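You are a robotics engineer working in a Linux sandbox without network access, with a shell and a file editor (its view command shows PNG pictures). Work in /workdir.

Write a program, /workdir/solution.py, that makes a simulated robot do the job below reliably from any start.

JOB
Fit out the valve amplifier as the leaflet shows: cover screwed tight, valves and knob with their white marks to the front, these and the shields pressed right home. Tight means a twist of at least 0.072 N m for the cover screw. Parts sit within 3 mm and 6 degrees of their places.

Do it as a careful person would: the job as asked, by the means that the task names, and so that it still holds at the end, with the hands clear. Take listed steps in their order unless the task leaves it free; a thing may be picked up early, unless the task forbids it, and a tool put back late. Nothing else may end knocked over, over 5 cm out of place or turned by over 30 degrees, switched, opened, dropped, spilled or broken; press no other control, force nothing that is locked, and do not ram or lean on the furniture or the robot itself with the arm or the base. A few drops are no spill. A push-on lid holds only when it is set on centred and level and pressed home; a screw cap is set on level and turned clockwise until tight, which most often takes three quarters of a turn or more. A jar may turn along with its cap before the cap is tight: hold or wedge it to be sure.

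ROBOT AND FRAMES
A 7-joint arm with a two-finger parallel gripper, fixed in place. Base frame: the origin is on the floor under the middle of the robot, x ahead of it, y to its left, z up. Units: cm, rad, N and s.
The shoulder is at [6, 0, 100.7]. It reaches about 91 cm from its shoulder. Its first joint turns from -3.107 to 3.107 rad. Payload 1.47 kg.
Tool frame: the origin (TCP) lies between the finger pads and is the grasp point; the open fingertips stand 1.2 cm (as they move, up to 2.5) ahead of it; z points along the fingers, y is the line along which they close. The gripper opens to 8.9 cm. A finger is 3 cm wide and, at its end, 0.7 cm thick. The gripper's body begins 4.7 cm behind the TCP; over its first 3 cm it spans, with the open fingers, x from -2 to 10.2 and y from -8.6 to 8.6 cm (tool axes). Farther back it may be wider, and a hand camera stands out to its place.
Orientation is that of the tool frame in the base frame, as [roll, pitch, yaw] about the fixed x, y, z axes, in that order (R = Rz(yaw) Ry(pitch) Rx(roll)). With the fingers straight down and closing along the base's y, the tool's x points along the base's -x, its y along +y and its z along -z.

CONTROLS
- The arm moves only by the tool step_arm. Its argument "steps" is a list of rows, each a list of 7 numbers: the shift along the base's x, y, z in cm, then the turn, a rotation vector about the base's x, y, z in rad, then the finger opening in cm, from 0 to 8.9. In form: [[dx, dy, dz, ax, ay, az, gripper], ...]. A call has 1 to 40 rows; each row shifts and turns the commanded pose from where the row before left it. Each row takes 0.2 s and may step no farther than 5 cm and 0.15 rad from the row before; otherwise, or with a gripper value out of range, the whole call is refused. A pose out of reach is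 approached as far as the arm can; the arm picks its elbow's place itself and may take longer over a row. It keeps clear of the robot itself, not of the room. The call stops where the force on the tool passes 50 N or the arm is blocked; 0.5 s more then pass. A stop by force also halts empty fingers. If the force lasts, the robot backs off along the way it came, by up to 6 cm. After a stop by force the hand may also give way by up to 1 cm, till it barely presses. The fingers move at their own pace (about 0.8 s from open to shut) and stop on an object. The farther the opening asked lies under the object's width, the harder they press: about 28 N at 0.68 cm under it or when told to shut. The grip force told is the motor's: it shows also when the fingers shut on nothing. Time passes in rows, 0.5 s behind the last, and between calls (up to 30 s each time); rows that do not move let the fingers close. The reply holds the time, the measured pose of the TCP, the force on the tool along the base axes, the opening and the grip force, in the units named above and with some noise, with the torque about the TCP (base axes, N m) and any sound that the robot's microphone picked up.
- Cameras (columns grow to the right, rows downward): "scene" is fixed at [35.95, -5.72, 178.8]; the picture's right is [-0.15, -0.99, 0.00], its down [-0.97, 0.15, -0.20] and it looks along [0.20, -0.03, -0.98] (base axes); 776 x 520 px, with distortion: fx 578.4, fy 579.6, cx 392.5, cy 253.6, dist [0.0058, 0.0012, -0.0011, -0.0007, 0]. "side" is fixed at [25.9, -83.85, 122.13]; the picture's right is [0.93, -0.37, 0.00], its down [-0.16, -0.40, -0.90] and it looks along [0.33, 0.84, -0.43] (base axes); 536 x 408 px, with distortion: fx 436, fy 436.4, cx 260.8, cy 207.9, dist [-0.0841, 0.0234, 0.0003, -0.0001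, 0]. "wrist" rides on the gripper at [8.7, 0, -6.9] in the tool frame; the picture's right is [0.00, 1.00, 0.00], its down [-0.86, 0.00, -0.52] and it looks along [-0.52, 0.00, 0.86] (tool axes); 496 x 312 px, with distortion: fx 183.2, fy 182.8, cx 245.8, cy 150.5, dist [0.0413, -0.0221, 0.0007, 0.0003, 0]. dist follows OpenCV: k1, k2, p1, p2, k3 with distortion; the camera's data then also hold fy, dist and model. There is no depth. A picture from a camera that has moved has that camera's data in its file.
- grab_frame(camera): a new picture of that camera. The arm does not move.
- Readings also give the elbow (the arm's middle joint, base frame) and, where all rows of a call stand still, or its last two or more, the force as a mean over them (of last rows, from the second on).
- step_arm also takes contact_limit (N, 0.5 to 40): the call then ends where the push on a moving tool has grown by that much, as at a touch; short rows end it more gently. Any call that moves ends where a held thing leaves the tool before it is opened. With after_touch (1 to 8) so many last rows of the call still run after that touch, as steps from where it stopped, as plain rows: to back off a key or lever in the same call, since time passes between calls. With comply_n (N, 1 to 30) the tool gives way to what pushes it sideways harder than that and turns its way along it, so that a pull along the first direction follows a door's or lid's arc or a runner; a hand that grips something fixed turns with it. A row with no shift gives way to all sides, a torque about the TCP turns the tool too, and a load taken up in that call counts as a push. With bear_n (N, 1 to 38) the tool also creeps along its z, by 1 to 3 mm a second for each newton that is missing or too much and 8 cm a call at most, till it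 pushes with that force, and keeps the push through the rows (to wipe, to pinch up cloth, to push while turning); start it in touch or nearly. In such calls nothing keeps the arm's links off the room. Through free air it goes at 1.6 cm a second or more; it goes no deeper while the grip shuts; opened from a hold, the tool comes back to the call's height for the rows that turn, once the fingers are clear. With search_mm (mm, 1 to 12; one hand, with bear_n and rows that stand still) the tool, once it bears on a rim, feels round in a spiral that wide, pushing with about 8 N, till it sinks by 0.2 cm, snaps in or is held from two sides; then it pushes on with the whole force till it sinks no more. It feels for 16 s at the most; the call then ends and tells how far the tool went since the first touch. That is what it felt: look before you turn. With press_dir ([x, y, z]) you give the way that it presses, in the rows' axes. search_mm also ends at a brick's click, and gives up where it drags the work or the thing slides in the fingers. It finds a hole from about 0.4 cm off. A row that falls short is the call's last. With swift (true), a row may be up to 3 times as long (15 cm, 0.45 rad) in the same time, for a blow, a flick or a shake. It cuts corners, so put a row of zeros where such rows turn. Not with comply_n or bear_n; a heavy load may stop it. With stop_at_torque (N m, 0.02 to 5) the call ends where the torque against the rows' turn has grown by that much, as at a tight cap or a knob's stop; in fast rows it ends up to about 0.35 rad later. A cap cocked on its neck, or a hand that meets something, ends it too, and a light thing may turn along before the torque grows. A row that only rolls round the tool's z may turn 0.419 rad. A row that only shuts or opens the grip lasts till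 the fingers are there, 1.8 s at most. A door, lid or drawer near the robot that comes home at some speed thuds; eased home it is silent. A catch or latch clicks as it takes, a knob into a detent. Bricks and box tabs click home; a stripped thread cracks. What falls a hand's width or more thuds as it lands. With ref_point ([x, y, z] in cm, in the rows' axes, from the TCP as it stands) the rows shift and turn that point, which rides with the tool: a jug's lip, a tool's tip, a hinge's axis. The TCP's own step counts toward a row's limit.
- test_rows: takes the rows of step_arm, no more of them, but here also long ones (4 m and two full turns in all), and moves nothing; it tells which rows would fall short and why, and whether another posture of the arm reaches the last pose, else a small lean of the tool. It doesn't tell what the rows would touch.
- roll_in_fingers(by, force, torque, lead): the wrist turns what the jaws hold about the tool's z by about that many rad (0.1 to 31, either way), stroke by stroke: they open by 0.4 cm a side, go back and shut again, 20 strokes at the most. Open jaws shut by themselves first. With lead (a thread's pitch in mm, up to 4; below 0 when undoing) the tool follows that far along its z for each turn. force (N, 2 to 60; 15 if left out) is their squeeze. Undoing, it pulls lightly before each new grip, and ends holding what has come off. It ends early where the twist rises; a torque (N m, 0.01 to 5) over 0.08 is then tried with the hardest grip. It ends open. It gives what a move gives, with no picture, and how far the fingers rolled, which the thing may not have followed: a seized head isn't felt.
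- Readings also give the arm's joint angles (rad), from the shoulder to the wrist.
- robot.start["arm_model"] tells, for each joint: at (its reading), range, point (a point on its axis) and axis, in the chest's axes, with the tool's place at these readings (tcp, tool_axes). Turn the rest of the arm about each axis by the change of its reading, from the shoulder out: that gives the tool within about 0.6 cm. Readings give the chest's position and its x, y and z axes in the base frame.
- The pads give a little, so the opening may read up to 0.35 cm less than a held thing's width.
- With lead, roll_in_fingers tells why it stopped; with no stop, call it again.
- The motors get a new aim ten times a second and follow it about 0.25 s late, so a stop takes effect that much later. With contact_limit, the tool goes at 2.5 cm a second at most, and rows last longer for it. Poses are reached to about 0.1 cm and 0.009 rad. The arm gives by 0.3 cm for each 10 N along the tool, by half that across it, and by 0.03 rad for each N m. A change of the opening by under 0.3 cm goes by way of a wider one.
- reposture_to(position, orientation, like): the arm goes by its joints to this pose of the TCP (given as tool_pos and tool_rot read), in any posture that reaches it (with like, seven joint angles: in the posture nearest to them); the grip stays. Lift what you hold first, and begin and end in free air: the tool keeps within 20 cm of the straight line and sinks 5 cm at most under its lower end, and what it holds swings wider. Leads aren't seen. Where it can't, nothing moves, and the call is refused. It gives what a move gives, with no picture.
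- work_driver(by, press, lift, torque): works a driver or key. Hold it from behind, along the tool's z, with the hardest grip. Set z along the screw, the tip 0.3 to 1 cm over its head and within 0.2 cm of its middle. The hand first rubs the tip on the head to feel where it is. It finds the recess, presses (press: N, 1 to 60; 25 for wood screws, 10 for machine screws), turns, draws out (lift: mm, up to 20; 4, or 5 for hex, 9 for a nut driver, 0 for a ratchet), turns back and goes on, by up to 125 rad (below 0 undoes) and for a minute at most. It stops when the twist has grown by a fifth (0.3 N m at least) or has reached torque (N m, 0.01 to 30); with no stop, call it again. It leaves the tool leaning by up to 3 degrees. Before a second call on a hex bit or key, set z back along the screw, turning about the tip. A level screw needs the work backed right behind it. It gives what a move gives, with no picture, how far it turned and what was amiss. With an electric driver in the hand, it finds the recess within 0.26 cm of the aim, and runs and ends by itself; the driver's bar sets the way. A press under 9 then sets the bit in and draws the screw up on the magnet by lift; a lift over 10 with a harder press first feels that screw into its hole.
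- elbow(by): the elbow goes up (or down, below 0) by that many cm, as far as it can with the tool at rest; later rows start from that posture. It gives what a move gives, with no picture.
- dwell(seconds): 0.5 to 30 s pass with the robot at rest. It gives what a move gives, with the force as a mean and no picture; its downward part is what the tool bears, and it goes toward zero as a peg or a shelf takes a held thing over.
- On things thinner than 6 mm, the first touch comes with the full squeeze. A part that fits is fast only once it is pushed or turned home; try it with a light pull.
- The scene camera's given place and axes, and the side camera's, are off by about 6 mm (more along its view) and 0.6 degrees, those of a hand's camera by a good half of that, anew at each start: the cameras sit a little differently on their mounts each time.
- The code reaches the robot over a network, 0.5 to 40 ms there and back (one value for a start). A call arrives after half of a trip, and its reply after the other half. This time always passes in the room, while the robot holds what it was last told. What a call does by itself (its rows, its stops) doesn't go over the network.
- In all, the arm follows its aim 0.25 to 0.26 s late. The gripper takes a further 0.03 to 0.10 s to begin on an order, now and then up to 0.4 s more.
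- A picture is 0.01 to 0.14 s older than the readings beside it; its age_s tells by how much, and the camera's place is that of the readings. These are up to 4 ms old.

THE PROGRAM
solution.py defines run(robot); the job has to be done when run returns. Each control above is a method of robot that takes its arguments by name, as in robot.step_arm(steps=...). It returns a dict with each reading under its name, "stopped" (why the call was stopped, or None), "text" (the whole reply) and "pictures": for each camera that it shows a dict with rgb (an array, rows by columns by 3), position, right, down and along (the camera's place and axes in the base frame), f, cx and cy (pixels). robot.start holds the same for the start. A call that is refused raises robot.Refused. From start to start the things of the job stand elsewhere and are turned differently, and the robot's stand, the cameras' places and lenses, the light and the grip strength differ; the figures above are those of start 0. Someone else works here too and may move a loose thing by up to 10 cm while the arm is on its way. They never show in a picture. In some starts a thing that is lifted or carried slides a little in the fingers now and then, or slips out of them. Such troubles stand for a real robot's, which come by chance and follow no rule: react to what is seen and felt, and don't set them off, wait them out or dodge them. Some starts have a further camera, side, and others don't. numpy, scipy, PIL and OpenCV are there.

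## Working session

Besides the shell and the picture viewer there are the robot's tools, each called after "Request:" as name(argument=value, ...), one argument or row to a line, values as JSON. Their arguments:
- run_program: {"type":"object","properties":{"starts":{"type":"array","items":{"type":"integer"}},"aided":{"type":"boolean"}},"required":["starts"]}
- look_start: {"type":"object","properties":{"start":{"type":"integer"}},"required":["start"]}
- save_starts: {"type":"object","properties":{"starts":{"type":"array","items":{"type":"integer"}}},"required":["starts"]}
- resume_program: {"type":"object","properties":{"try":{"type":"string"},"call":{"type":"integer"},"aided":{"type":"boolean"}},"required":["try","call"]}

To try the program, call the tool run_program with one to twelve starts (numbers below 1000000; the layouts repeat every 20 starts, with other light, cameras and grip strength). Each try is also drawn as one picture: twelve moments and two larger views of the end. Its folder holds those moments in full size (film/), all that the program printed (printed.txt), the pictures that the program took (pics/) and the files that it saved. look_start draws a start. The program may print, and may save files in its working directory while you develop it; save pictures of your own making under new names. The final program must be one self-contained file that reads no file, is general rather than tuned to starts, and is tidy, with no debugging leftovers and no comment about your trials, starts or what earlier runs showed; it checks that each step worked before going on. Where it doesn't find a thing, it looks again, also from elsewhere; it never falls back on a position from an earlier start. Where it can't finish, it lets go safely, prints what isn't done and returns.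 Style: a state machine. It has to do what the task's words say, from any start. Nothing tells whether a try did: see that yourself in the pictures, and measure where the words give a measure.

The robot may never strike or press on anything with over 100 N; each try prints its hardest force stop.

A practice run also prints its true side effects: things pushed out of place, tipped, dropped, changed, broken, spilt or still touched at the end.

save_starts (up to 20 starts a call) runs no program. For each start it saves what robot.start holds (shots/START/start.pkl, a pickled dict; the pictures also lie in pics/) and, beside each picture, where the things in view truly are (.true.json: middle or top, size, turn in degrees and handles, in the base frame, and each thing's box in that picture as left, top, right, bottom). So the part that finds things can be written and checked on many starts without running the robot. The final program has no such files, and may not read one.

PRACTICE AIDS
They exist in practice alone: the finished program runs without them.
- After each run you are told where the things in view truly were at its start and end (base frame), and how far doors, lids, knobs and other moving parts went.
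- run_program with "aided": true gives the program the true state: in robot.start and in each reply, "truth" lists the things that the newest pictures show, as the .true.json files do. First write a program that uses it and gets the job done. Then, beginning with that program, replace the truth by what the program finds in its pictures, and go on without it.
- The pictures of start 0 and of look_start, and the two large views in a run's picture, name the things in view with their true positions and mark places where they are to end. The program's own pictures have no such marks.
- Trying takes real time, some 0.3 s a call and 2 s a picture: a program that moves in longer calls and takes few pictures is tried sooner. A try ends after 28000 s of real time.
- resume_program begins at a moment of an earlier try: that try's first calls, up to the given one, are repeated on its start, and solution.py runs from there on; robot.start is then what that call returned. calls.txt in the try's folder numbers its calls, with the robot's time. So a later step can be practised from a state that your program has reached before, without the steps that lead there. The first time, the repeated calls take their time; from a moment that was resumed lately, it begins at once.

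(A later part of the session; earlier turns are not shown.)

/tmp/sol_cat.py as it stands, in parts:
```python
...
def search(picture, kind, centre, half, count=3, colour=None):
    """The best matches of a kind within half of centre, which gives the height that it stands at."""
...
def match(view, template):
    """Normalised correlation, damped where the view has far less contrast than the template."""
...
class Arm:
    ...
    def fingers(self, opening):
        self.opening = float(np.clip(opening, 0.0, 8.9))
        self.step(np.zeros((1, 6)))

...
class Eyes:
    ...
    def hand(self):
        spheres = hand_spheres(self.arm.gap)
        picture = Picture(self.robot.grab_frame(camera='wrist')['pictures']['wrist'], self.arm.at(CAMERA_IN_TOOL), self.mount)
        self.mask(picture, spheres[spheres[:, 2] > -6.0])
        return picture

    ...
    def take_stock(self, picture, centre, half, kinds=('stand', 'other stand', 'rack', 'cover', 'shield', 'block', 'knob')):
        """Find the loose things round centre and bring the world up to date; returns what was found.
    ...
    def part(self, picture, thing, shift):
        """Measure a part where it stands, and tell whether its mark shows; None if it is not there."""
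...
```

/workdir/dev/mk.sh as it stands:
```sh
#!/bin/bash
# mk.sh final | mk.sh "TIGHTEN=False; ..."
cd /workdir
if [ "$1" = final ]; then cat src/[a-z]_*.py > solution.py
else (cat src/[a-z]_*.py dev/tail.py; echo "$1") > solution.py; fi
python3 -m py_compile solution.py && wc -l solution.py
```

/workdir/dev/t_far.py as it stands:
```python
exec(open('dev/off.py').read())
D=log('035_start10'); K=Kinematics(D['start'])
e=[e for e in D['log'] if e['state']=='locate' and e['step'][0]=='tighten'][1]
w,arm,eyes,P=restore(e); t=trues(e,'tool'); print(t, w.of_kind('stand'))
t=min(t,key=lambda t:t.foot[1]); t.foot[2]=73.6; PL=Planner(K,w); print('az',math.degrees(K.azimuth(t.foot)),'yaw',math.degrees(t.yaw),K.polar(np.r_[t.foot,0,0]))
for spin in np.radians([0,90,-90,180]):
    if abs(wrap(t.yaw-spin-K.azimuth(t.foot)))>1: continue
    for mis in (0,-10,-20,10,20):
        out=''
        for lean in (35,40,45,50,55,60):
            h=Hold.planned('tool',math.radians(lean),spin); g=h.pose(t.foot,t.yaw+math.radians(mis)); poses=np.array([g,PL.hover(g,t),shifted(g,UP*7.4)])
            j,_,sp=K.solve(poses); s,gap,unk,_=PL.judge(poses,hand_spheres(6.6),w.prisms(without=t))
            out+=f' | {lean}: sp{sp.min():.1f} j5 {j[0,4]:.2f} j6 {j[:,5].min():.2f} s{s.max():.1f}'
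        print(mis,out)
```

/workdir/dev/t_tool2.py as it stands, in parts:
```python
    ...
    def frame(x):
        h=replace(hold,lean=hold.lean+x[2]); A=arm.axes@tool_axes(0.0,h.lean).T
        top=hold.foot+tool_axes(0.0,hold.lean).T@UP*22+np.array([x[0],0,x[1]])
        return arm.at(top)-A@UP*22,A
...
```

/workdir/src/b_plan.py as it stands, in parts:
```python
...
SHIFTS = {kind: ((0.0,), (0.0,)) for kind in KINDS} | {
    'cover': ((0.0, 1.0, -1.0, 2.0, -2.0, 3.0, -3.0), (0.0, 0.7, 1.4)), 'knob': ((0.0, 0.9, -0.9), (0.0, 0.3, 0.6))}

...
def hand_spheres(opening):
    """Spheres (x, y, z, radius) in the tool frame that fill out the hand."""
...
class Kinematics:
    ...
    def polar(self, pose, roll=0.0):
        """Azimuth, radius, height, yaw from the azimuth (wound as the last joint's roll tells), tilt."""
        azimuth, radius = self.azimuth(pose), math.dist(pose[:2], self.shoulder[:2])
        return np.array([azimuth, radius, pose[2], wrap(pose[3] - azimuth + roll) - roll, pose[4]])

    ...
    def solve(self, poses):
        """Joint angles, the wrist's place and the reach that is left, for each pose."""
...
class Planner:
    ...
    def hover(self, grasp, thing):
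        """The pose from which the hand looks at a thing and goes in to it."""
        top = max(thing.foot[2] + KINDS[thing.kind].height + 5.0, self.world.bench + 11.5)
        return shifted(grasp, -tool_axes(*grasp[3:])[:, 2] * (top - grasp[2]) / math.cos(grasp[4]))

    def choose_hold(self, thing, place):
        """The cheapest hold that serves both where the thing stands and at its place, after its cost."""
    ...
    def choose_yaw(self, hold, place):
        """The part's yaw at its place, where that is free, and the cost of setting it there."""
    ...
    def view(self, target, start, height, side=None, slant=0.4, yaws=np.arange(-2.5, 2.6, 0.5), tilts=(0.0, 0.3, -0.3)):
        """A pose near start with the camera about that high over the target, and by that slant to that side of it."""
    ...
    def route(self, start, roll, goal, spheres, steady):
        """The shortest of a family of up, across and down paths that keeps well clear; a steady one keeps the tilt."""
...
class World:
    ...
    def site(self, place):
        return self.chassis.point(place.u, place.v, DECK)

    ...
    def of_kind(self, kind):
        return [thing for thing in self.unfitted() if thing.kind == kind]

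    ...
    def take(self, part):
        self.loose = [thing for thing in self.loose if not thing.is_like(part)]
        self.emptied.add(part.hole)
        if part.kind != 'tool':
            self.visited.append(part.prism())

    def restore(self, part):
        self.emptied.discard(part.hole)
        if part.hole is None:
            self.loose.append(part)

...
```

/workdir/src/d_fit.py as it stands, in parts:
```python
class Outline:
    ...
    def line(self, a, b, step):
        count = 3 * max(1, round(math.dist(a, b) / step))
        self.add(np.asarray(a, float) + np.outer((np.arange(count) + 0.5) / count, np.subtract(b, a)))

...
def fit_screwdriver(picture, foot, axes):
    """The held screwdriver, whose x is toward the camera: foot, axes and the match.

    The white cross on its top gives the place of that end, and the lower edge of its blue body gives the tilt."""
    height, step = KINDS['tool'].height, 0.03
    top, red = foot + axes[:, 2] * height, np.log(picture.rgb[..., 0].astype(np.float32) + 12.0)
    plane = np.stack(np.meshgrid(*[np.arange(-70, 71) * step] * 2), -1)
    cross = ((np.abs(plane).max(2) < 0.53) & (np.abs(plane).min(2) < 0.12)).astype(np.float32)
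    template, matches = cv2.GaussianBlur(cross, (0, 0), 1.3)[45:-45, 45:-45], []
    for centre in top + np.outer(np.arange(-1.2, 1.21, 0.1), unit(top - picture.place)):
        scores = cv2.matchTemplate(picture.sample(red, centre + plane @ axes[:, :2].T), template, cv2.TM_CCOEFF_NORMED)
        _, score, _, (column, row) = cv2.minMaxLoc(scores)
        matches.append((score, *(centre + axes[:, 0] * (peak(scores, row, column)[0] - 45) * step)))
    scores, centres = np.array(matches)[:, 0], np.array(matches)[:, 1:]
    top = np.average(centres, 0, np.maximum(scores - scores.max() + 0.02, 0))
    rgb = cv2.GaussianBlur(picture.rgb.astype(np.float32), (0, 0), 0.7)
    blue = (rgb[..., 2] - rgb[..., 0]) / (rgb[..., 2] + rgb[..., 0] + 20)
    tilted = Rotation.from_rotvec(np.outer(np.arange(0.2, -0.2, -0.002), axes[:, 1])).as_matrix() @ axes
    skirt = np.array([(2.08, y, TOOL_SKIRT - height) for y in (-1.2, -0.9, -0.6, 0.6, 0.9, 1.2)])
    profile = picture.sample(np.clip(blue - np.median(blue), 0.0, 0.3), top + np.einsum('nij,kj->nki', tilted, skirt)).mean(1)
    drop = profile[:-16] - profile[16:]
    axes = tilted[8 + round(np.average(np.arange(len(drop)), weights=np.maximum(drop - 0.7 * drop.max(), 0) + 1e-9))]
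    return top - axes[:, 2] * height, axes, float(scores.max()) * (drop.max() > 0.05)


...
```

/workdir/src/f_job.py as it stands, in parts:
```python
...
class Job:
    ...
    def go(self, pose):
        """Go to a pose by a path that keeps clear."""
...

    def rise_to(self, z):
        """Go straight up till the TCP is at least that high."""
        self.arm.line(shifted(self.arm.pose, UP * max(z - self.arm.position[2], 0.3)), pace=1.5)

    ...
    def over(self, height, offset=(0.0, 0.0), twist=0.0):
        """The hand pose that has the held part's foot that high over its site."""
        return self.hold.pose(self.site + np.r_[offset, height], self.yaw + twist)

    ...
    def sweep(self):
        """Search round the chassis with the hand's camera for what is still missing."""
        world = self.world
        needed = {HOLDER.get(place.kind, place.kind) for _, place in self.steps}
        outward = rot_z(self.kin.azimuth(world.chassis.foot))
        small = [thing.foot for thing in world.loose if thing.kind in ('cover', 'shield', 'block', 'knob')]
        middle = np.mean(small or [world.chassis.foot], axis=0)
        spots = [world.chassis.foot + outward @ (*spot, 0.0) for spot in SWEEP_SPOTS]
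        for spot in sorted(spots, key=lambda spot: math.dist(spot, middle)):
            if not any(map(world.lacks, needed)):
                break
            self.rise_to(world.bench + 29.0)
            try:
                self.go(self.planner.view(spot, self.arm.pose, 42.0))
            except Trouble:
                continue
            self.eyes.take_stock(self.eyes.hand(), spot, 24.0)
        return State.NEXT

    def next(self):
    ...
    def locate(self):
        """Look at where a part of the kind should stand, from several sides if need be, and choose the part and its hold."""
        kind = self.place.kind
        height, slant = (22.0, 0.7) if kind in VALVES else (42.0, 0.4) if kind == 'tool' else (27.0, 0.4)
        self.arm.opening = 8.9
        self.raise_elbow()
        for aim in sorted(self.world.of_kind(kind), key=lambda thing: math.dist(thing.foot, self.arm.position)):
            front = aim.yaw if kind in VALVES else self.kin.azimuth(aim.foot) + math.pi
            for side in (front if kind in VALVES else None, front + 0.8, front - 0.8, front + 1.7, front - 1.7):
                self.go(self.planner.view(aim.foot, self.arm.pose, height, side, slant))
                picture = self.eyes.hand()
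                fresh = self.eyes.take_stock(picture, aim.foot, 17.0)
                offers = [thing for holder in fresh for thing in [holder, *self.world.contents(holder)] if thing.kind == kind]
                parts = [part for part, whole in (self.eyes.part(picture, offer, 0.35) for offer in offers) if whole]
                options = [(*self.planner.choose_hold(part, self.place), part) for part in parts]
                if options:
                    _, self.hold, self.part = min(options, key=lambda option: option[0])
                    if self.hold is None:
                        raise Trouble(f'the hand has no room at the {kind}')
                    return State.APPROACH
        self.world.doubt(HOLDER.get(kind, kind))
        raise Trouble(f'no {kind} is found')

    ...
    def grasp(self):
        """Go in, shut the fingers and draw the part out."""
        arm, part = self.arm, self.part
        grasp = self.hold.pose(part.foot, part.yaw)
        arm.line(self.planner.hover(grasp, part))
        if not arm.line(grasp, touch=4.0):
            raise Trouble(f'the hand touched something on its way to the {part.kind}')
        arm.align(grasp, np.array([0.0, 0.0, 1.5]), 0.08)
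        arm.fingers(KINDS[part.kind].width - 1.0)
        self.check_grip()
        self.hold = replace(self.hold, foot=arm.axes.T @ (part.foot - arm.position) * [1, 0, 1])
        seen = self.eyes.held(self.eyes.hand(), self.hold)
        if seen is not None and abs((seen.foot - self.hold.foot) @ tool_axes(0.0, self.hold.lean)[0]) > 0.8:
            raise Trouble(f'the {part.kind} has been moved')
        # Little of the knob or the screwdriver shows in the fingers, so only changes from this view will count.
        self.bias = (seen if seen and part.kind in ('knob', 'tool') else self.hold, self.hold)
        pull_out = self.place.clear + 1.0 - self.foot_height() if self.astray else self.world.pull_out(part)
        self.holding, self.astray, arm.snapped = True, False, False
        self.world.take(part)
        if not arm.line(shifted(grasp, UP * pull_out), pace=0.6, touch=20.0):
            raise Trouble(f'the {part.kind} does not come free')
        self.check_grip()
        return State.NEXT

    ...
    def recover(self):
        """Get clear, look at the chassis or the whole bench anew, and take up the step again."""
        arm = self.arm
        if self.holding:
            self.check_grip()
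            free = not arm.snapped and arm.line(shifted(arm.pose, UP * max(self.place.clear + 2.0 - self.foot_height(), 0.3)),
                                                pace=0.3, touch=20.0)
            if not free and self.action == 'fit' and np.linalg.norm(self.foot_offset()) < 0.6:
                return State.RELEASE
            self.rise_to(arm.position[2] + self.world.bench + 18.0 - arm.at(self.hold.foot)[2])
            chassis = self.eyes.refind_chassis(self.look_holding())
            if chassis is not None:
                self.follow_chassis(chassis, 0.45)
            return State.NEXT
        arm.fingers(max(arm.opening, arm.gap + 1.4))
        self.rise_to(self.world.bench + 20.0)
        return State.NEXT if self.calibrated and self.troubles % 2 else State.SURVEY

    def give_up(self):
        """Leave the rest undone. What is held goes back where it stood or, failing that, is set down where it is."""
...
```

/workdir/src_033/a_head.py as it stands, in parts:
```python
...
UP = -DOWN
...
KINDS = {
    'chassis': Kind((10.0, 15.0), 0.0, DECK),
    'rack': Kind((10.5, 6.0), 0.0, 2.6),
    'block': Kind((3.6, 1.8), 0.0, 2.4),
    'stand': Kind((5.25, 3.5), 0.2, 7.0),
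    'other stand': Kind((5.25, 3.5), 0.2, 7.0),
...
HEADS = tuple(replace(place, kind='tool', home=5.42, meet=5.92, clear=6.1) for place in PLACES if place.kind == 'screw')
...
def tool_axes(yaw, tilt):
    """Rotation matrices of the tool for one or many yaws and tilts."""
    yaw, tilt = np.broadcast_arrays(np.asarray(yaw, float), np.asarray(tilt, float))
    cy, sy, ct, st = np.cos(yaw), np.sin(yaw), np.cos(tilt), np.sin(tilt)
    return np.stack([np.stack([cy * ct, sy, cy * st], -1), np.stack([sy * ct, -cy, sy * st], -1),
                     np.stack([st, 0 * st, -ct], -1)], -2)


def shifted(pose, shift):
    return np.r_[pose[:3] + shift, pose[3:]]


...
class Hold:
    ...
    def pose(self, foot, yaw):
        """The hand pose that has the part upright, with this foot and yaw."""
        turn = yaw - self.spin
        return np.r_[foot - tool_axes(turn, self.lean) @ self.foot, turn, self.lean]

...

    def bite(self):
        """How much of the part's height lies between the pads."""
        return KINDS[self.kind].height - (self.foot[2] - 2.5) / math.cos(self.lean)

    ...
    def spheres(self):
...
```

View /workdir/v/pics.png

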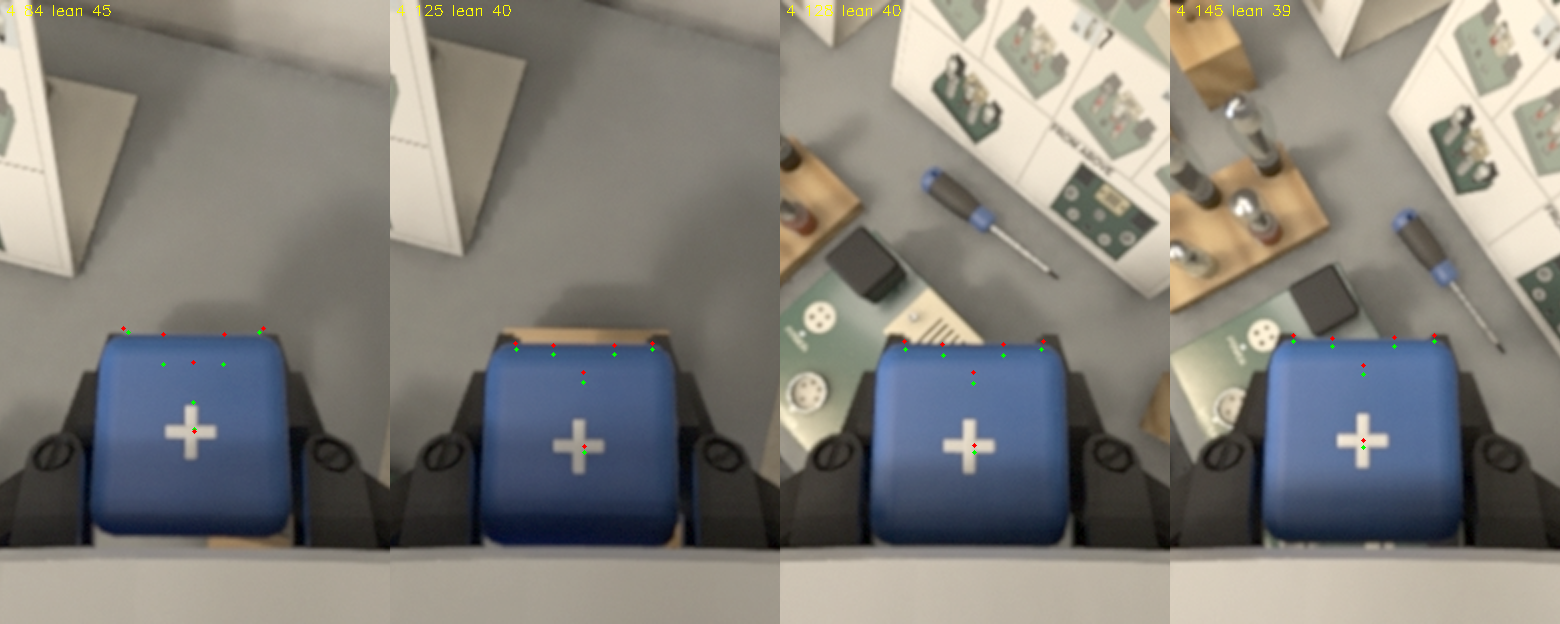

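```bash
cd /workdir; cat > dev/dr.py <<'EOF'
# dr.py RUN... : one line per drive
import sys,re
for run in sys.argv[1:]:
    st='';out='';hold='';err=''
    for l in open(f'/workdir/runs/{run}/trace.txt'):
        m=re.match(r'#(\d+) t=\S+ (\w+) (.*)',l)
        if m:
            if out: print(out); out=''
            st=m.group(2)
            if st in('drive','put_back'): out=f"{run[4:]} #{m.group(1)} {st} {m.group(3)[:5]} {hold} {err} |"; prev=''
        elif l.startswith('   hold'): hold=re.search(r'lean \S+',l).group(0)
        elif 'in hand' in l: err='tilt'+l.split('tilt')[1].rstrip()
        elif st in('drive','put_back'):
            m=re.match(r'\s+#\d+ foot \[(.*?)\] (\w+) \[(.*?)\] Mz=(\S+)',l)
            if m:
                p=[float(v) for v in m.group(1).split()]
                if m.group(2)=='line' and 'stopped' in l or st=='put_back' and m.group(2)=='line' and p[2]<1: out+=f" T[{p[0]:+.2f},{p[1]:+.2f},{p[2]:.2f}]"
                if m.group(2)=='bear': out+=f" {p[2]:.2f}"+('!' if 'stopped' in l else '')
EOF
python3 dev/dr.py 035_start{0,2,3,4,8,11,13} | cut -c1-420
```

```text
start0 #104 drive right lean 24.2 tilt 1 | T[-0.01,+0.08,5.60] 5.36 5.15 5.03!
start0 #117 drive left  lean 24.2 tilt 0 | T[-0.02,+0.05,5.61] 5.39 5.14 5.00!
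start0 #129 put_back screw lean 24.2 tilt 0 | T[+0.00,-0.07,-0.28]
start0 #1155 put_back left  lean 6.3 tilt 0 | T[+0.09,-0.12,1.52] T[-0.05,+0.16,0.08]
start2 #88 drive right lean 30.0 tilt 0 | T[-0.04,-0.10,5.89] 5.68 5.42 5.28!
start2 #102 drive left  lean 30.0 tilt 0 | T[-0.01,+0.01,5.86] 5.65 5.43 5.28!
start2 #113 put_back screw lean 30.0 tilt 0 | T[-0.09,-0.01,0.13]
start3 #118 drive right lean 18.4 tilt 1 | T[+0.14,-0.00,5.41] 5.20 4.98 4.93!
start3 #131 drive left  lean 18.4 tilt 1 | T[+0.10,-0.01,5.52] 5.32 5.09 4.94!
start3 #143 put_back screw lean 18.4 tilt 1 | T[+0.15,+0.03,0.09]
start4 #128 drive right lean 40.0 tilt 1 | T[-0.08,+0.09,6.02] 5.66 5.41 5.27!
start4 #145 drive left  lean 38.6 tilt 2 | T[+0.03,+0.06,5.44] 5.44 T[-0.23,-0.30,5.45] 5.44 T[+0.10,+0.15,5.73] 5.54 5.45 5.40 T[+0.30,+0.52,5.93] 5.47!
start4 #186 put_back screw lean 38.6 tilt 2 | T[+0.09,+0.03,5.96] T[-0.17,-0.05,6.59] T[+0.52,+0.17,0.18]
start8 #93 drive right lean 30.0 tilt 0 | T[-0.08,-0.12,5.88] 5.63 5.39 5.29!
start8 #109 drive left  lean 30.0 tilt 1 | T[-0.01,-0.12,5.88] 5.66 5.40 5.30!
start8 #120 put_back screw lean 30.0 tilt 1 | T[+0.02,+0.04,0.00]
start8 #964 put_back left  lean -7.7 tilt 0 | T[+0.07,+0.08,0.15]
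start11 #94 drive right lean 29.4 tilt 1 | T[-0.09,-0.06,5.49] 5.28 5.03 4.89!
start11 #107 drive left  lean 29.4 tilt 1 | T[-0.05,-0.01,5.47] 5.24 5.01 4.97!
start11 #116 put_back screw lean 29.4 tilt 1 | T[-0.14,+0.10,6.66] T[+0.24,-0.15,6.79] T[+0.24,+0.13,6.79] T[-0.21,-0.09,6.22] T[-0.06,-0.10,6.18] T[-0.46,+0.03,0.43]
start13 #99 drive right lean 20.0 tilt 1 | T[-0.03,+0.01,6.02] 5.62 5.39 5.34!
start13 #112 drive left  lean 20.7 tilt 1 | T[-0.07,+0.06,5.67] 5.38 5.14 5.09!
start13 #124 put_back screw lean 20.7 tilt 1 | T[-0.08,+0.04,-0.17]
```

```bash
cd /workdir; cp -r src src_035; python3 - <<'EOF'
def sub(p,a,b):
    s=open(p).read(); assert s.count(a)==1,(p,a,s.count(a)); open(p,'w').write(s.replace(a,b))
sub('src/b_plan.py',"""'knob': ((0.0, 0.9, -0.9), (0.0, 0.3, 0.6))}""","""'knob': ((0.0, 0.9, -0.9), (0.0, 0.3, 0.6)),
    'tool': ((0.0, 1.2), (0.0,))}""")
sub('src/d_fit.py','''    The white cross on its top gives the place of that end, and the lower edge of its blue body gives the tilt."""''',
'''    The white cross on its top gives the place of that end, and the lower edge of its blue body gives the tilt.
    Where that edge is out of sight, it is taken to have turned about the pads."""''')
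sub('src/d_fit.py','''    top = np.average(centres, 0, np.maximum(scores - scores.max() + 0.02, 0))
''','''    top, expected = np.average(centres, 0, np.maximum(scores - scores.max() + 0.02, 0)), top
    if (picture.place - top) @ axes[:, 0] < 2.7:
        axes = Rotation.from_rotvec(axes[:, 1] * ((top - expected) @ axes[:, 0]) / 4.1).as_matrix() @ axes
        return top - axes[:, 2] * height, axes, float(scores.max())
''')
sub('src/a_head.py','''    def bite(self):''','''    def top(self):
        """The middle of the part's top in the tool frame."""
        return self.foot + self.axes()[:, 2] * KINDS[self.kind].height

    def bite(self):''')
sub('src/f_job.py',"abs((seen.foot - self.hold.foot) @ tool_axes(0.0, self.hold.lean)[0]) > 0.8","abs((seen.top() - self.hold.top()) @ tool_axes(0.0, self.hold.lean)[0]) > 0.8")
sub('src/f_job.py','''        arm.fingers(max(arm.opening, arm.gap + 1.4))
        self.rise_to(self.world.bench + 20.0)
''','''        arm.fingers(max(arm.opening, arm.gap + 1.4))
        if self.part is not None and math.dist(arm.position[:2], self.part.foot[:2]) < 4.0:
            arm.line(max(arm.pose, self.planner.hover(arm.pose, self.part), key=lambda pose: pose[2]))
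        self.rise_to(self.world.bench + 20.0)
''')
sub('src/f_job.py','''                self.go(self.planner.view(aim.foot, self.arm.pose, height, side, slant))
                picture = self.eyes.hand()
''','''                if not self.go_to_see(aim.foot, height, side, slant):
                    continue
                picture = self.eyes.hand()
''')
sub('src/f_job.py','''            try:
                self.go(self.planner.view(spot, self.arm.pose, 42.0))
            except Trouble:
                continue
            self.eyes.take_stock(self.eyes.hand(), spot, 24.0)
''','''            if self.go_to_see(spot, 42.0):
                self.eyes.take_stock(self.eyes.hand(), spot, 24.0)
''')
sub('src/f_job.py','''    def rise_to(self, z):''','''    def go_to_see(self, spot, height, side=None, slant=0.4):
        """Bring the hand's camera over a spot; tells whether that could be done."""
        try:
            self.go(self.planner.view(spot, self.arm.pose, height, side, slant))
        except Trouble:
            return False
        return True

    def rise_to(self, z):''')
EOF
cat >> dev/t_far.py <<'EOF'
import time; t0=time.time()
for th in (t,w.of_kind('tool')[0]):
    c,h=PL.choose_hold(th,HEADS[0]); print(c,h and (h.foot,math.degrees(h.lean),math.degrees(h.spin)),time.time()-t0)
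    if h:
        g=h.pose(th.foot,th.yaw); lift=shifted(g,UP*7.4); w.take(th)
        for head in HEADS:
            yaw,c=PL.choose_yaw(h,head); over=h.pose(w.site(head)+UP*8.1,yaw); r=PL.route(lift,K.solve(lift[None])[0][0,6],over,np.r_[hand_spheres(4.2),h.spheres()],True)
            print(c,K.solve(over[None])[0],K.polar(over),None if r is None else len(r))
        w.restore(th)
EOF
python3 dev/t_far.py | tail -6
```

```text
10  | 35: sp-4.2 j5 0.37 j6 0.96 s2.9 | 40: sp-2.7 j5 0.45 j6 0.80 s2.3 | 45: sp-1.4 j5 0.54 j6 0.67 s1.7 | 50: sp-0.2 j5 0.72 j6 0.59 s1.3 | 55: sp0.7 j5 0.94 j6 0.54 s0.9 | 60: sp1.3 j5 1.16 j6 0.50 s0.7
20  | 35: sp-5.6 j5 0.46 j6 1.04 s3.4 | 40: sp-4.2 j5 0.56 j6 0.98 s2.9 | 45: sp-3.0 j5 0.66 j6 0.91 s2.4 | 50: sp-1.9 j5 0.77 j6 0.83 s2.0 | 55: sp-0.9 j5 0.89 j6 0.81 s1.6 | 60: sp-0.1 j5 1.08 j6 0.75 s1.2
5.001738532892662 (array([-12.16,   0.  ,  13.86]), 45.0, -90.0) 0.043493032455444336
0.03149528714189785 [[-0.41  0.35 -0.    1.55  0.84  1.08 -1.55]] [ -0.2   64.82 105.28   0.98   0.79] 8
0.038735758678055815 [[-0.32  0.4  -0.    1.46  0.83  1.22 -1.64]] [ -0.08  64.04 105.28   1.13   0.79] 15
inf None 0.3092026710510254
```

```bash
cd /workdir; dev/mk.sh "VERBOSE=False"
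```

```text
1968 solution.py
```

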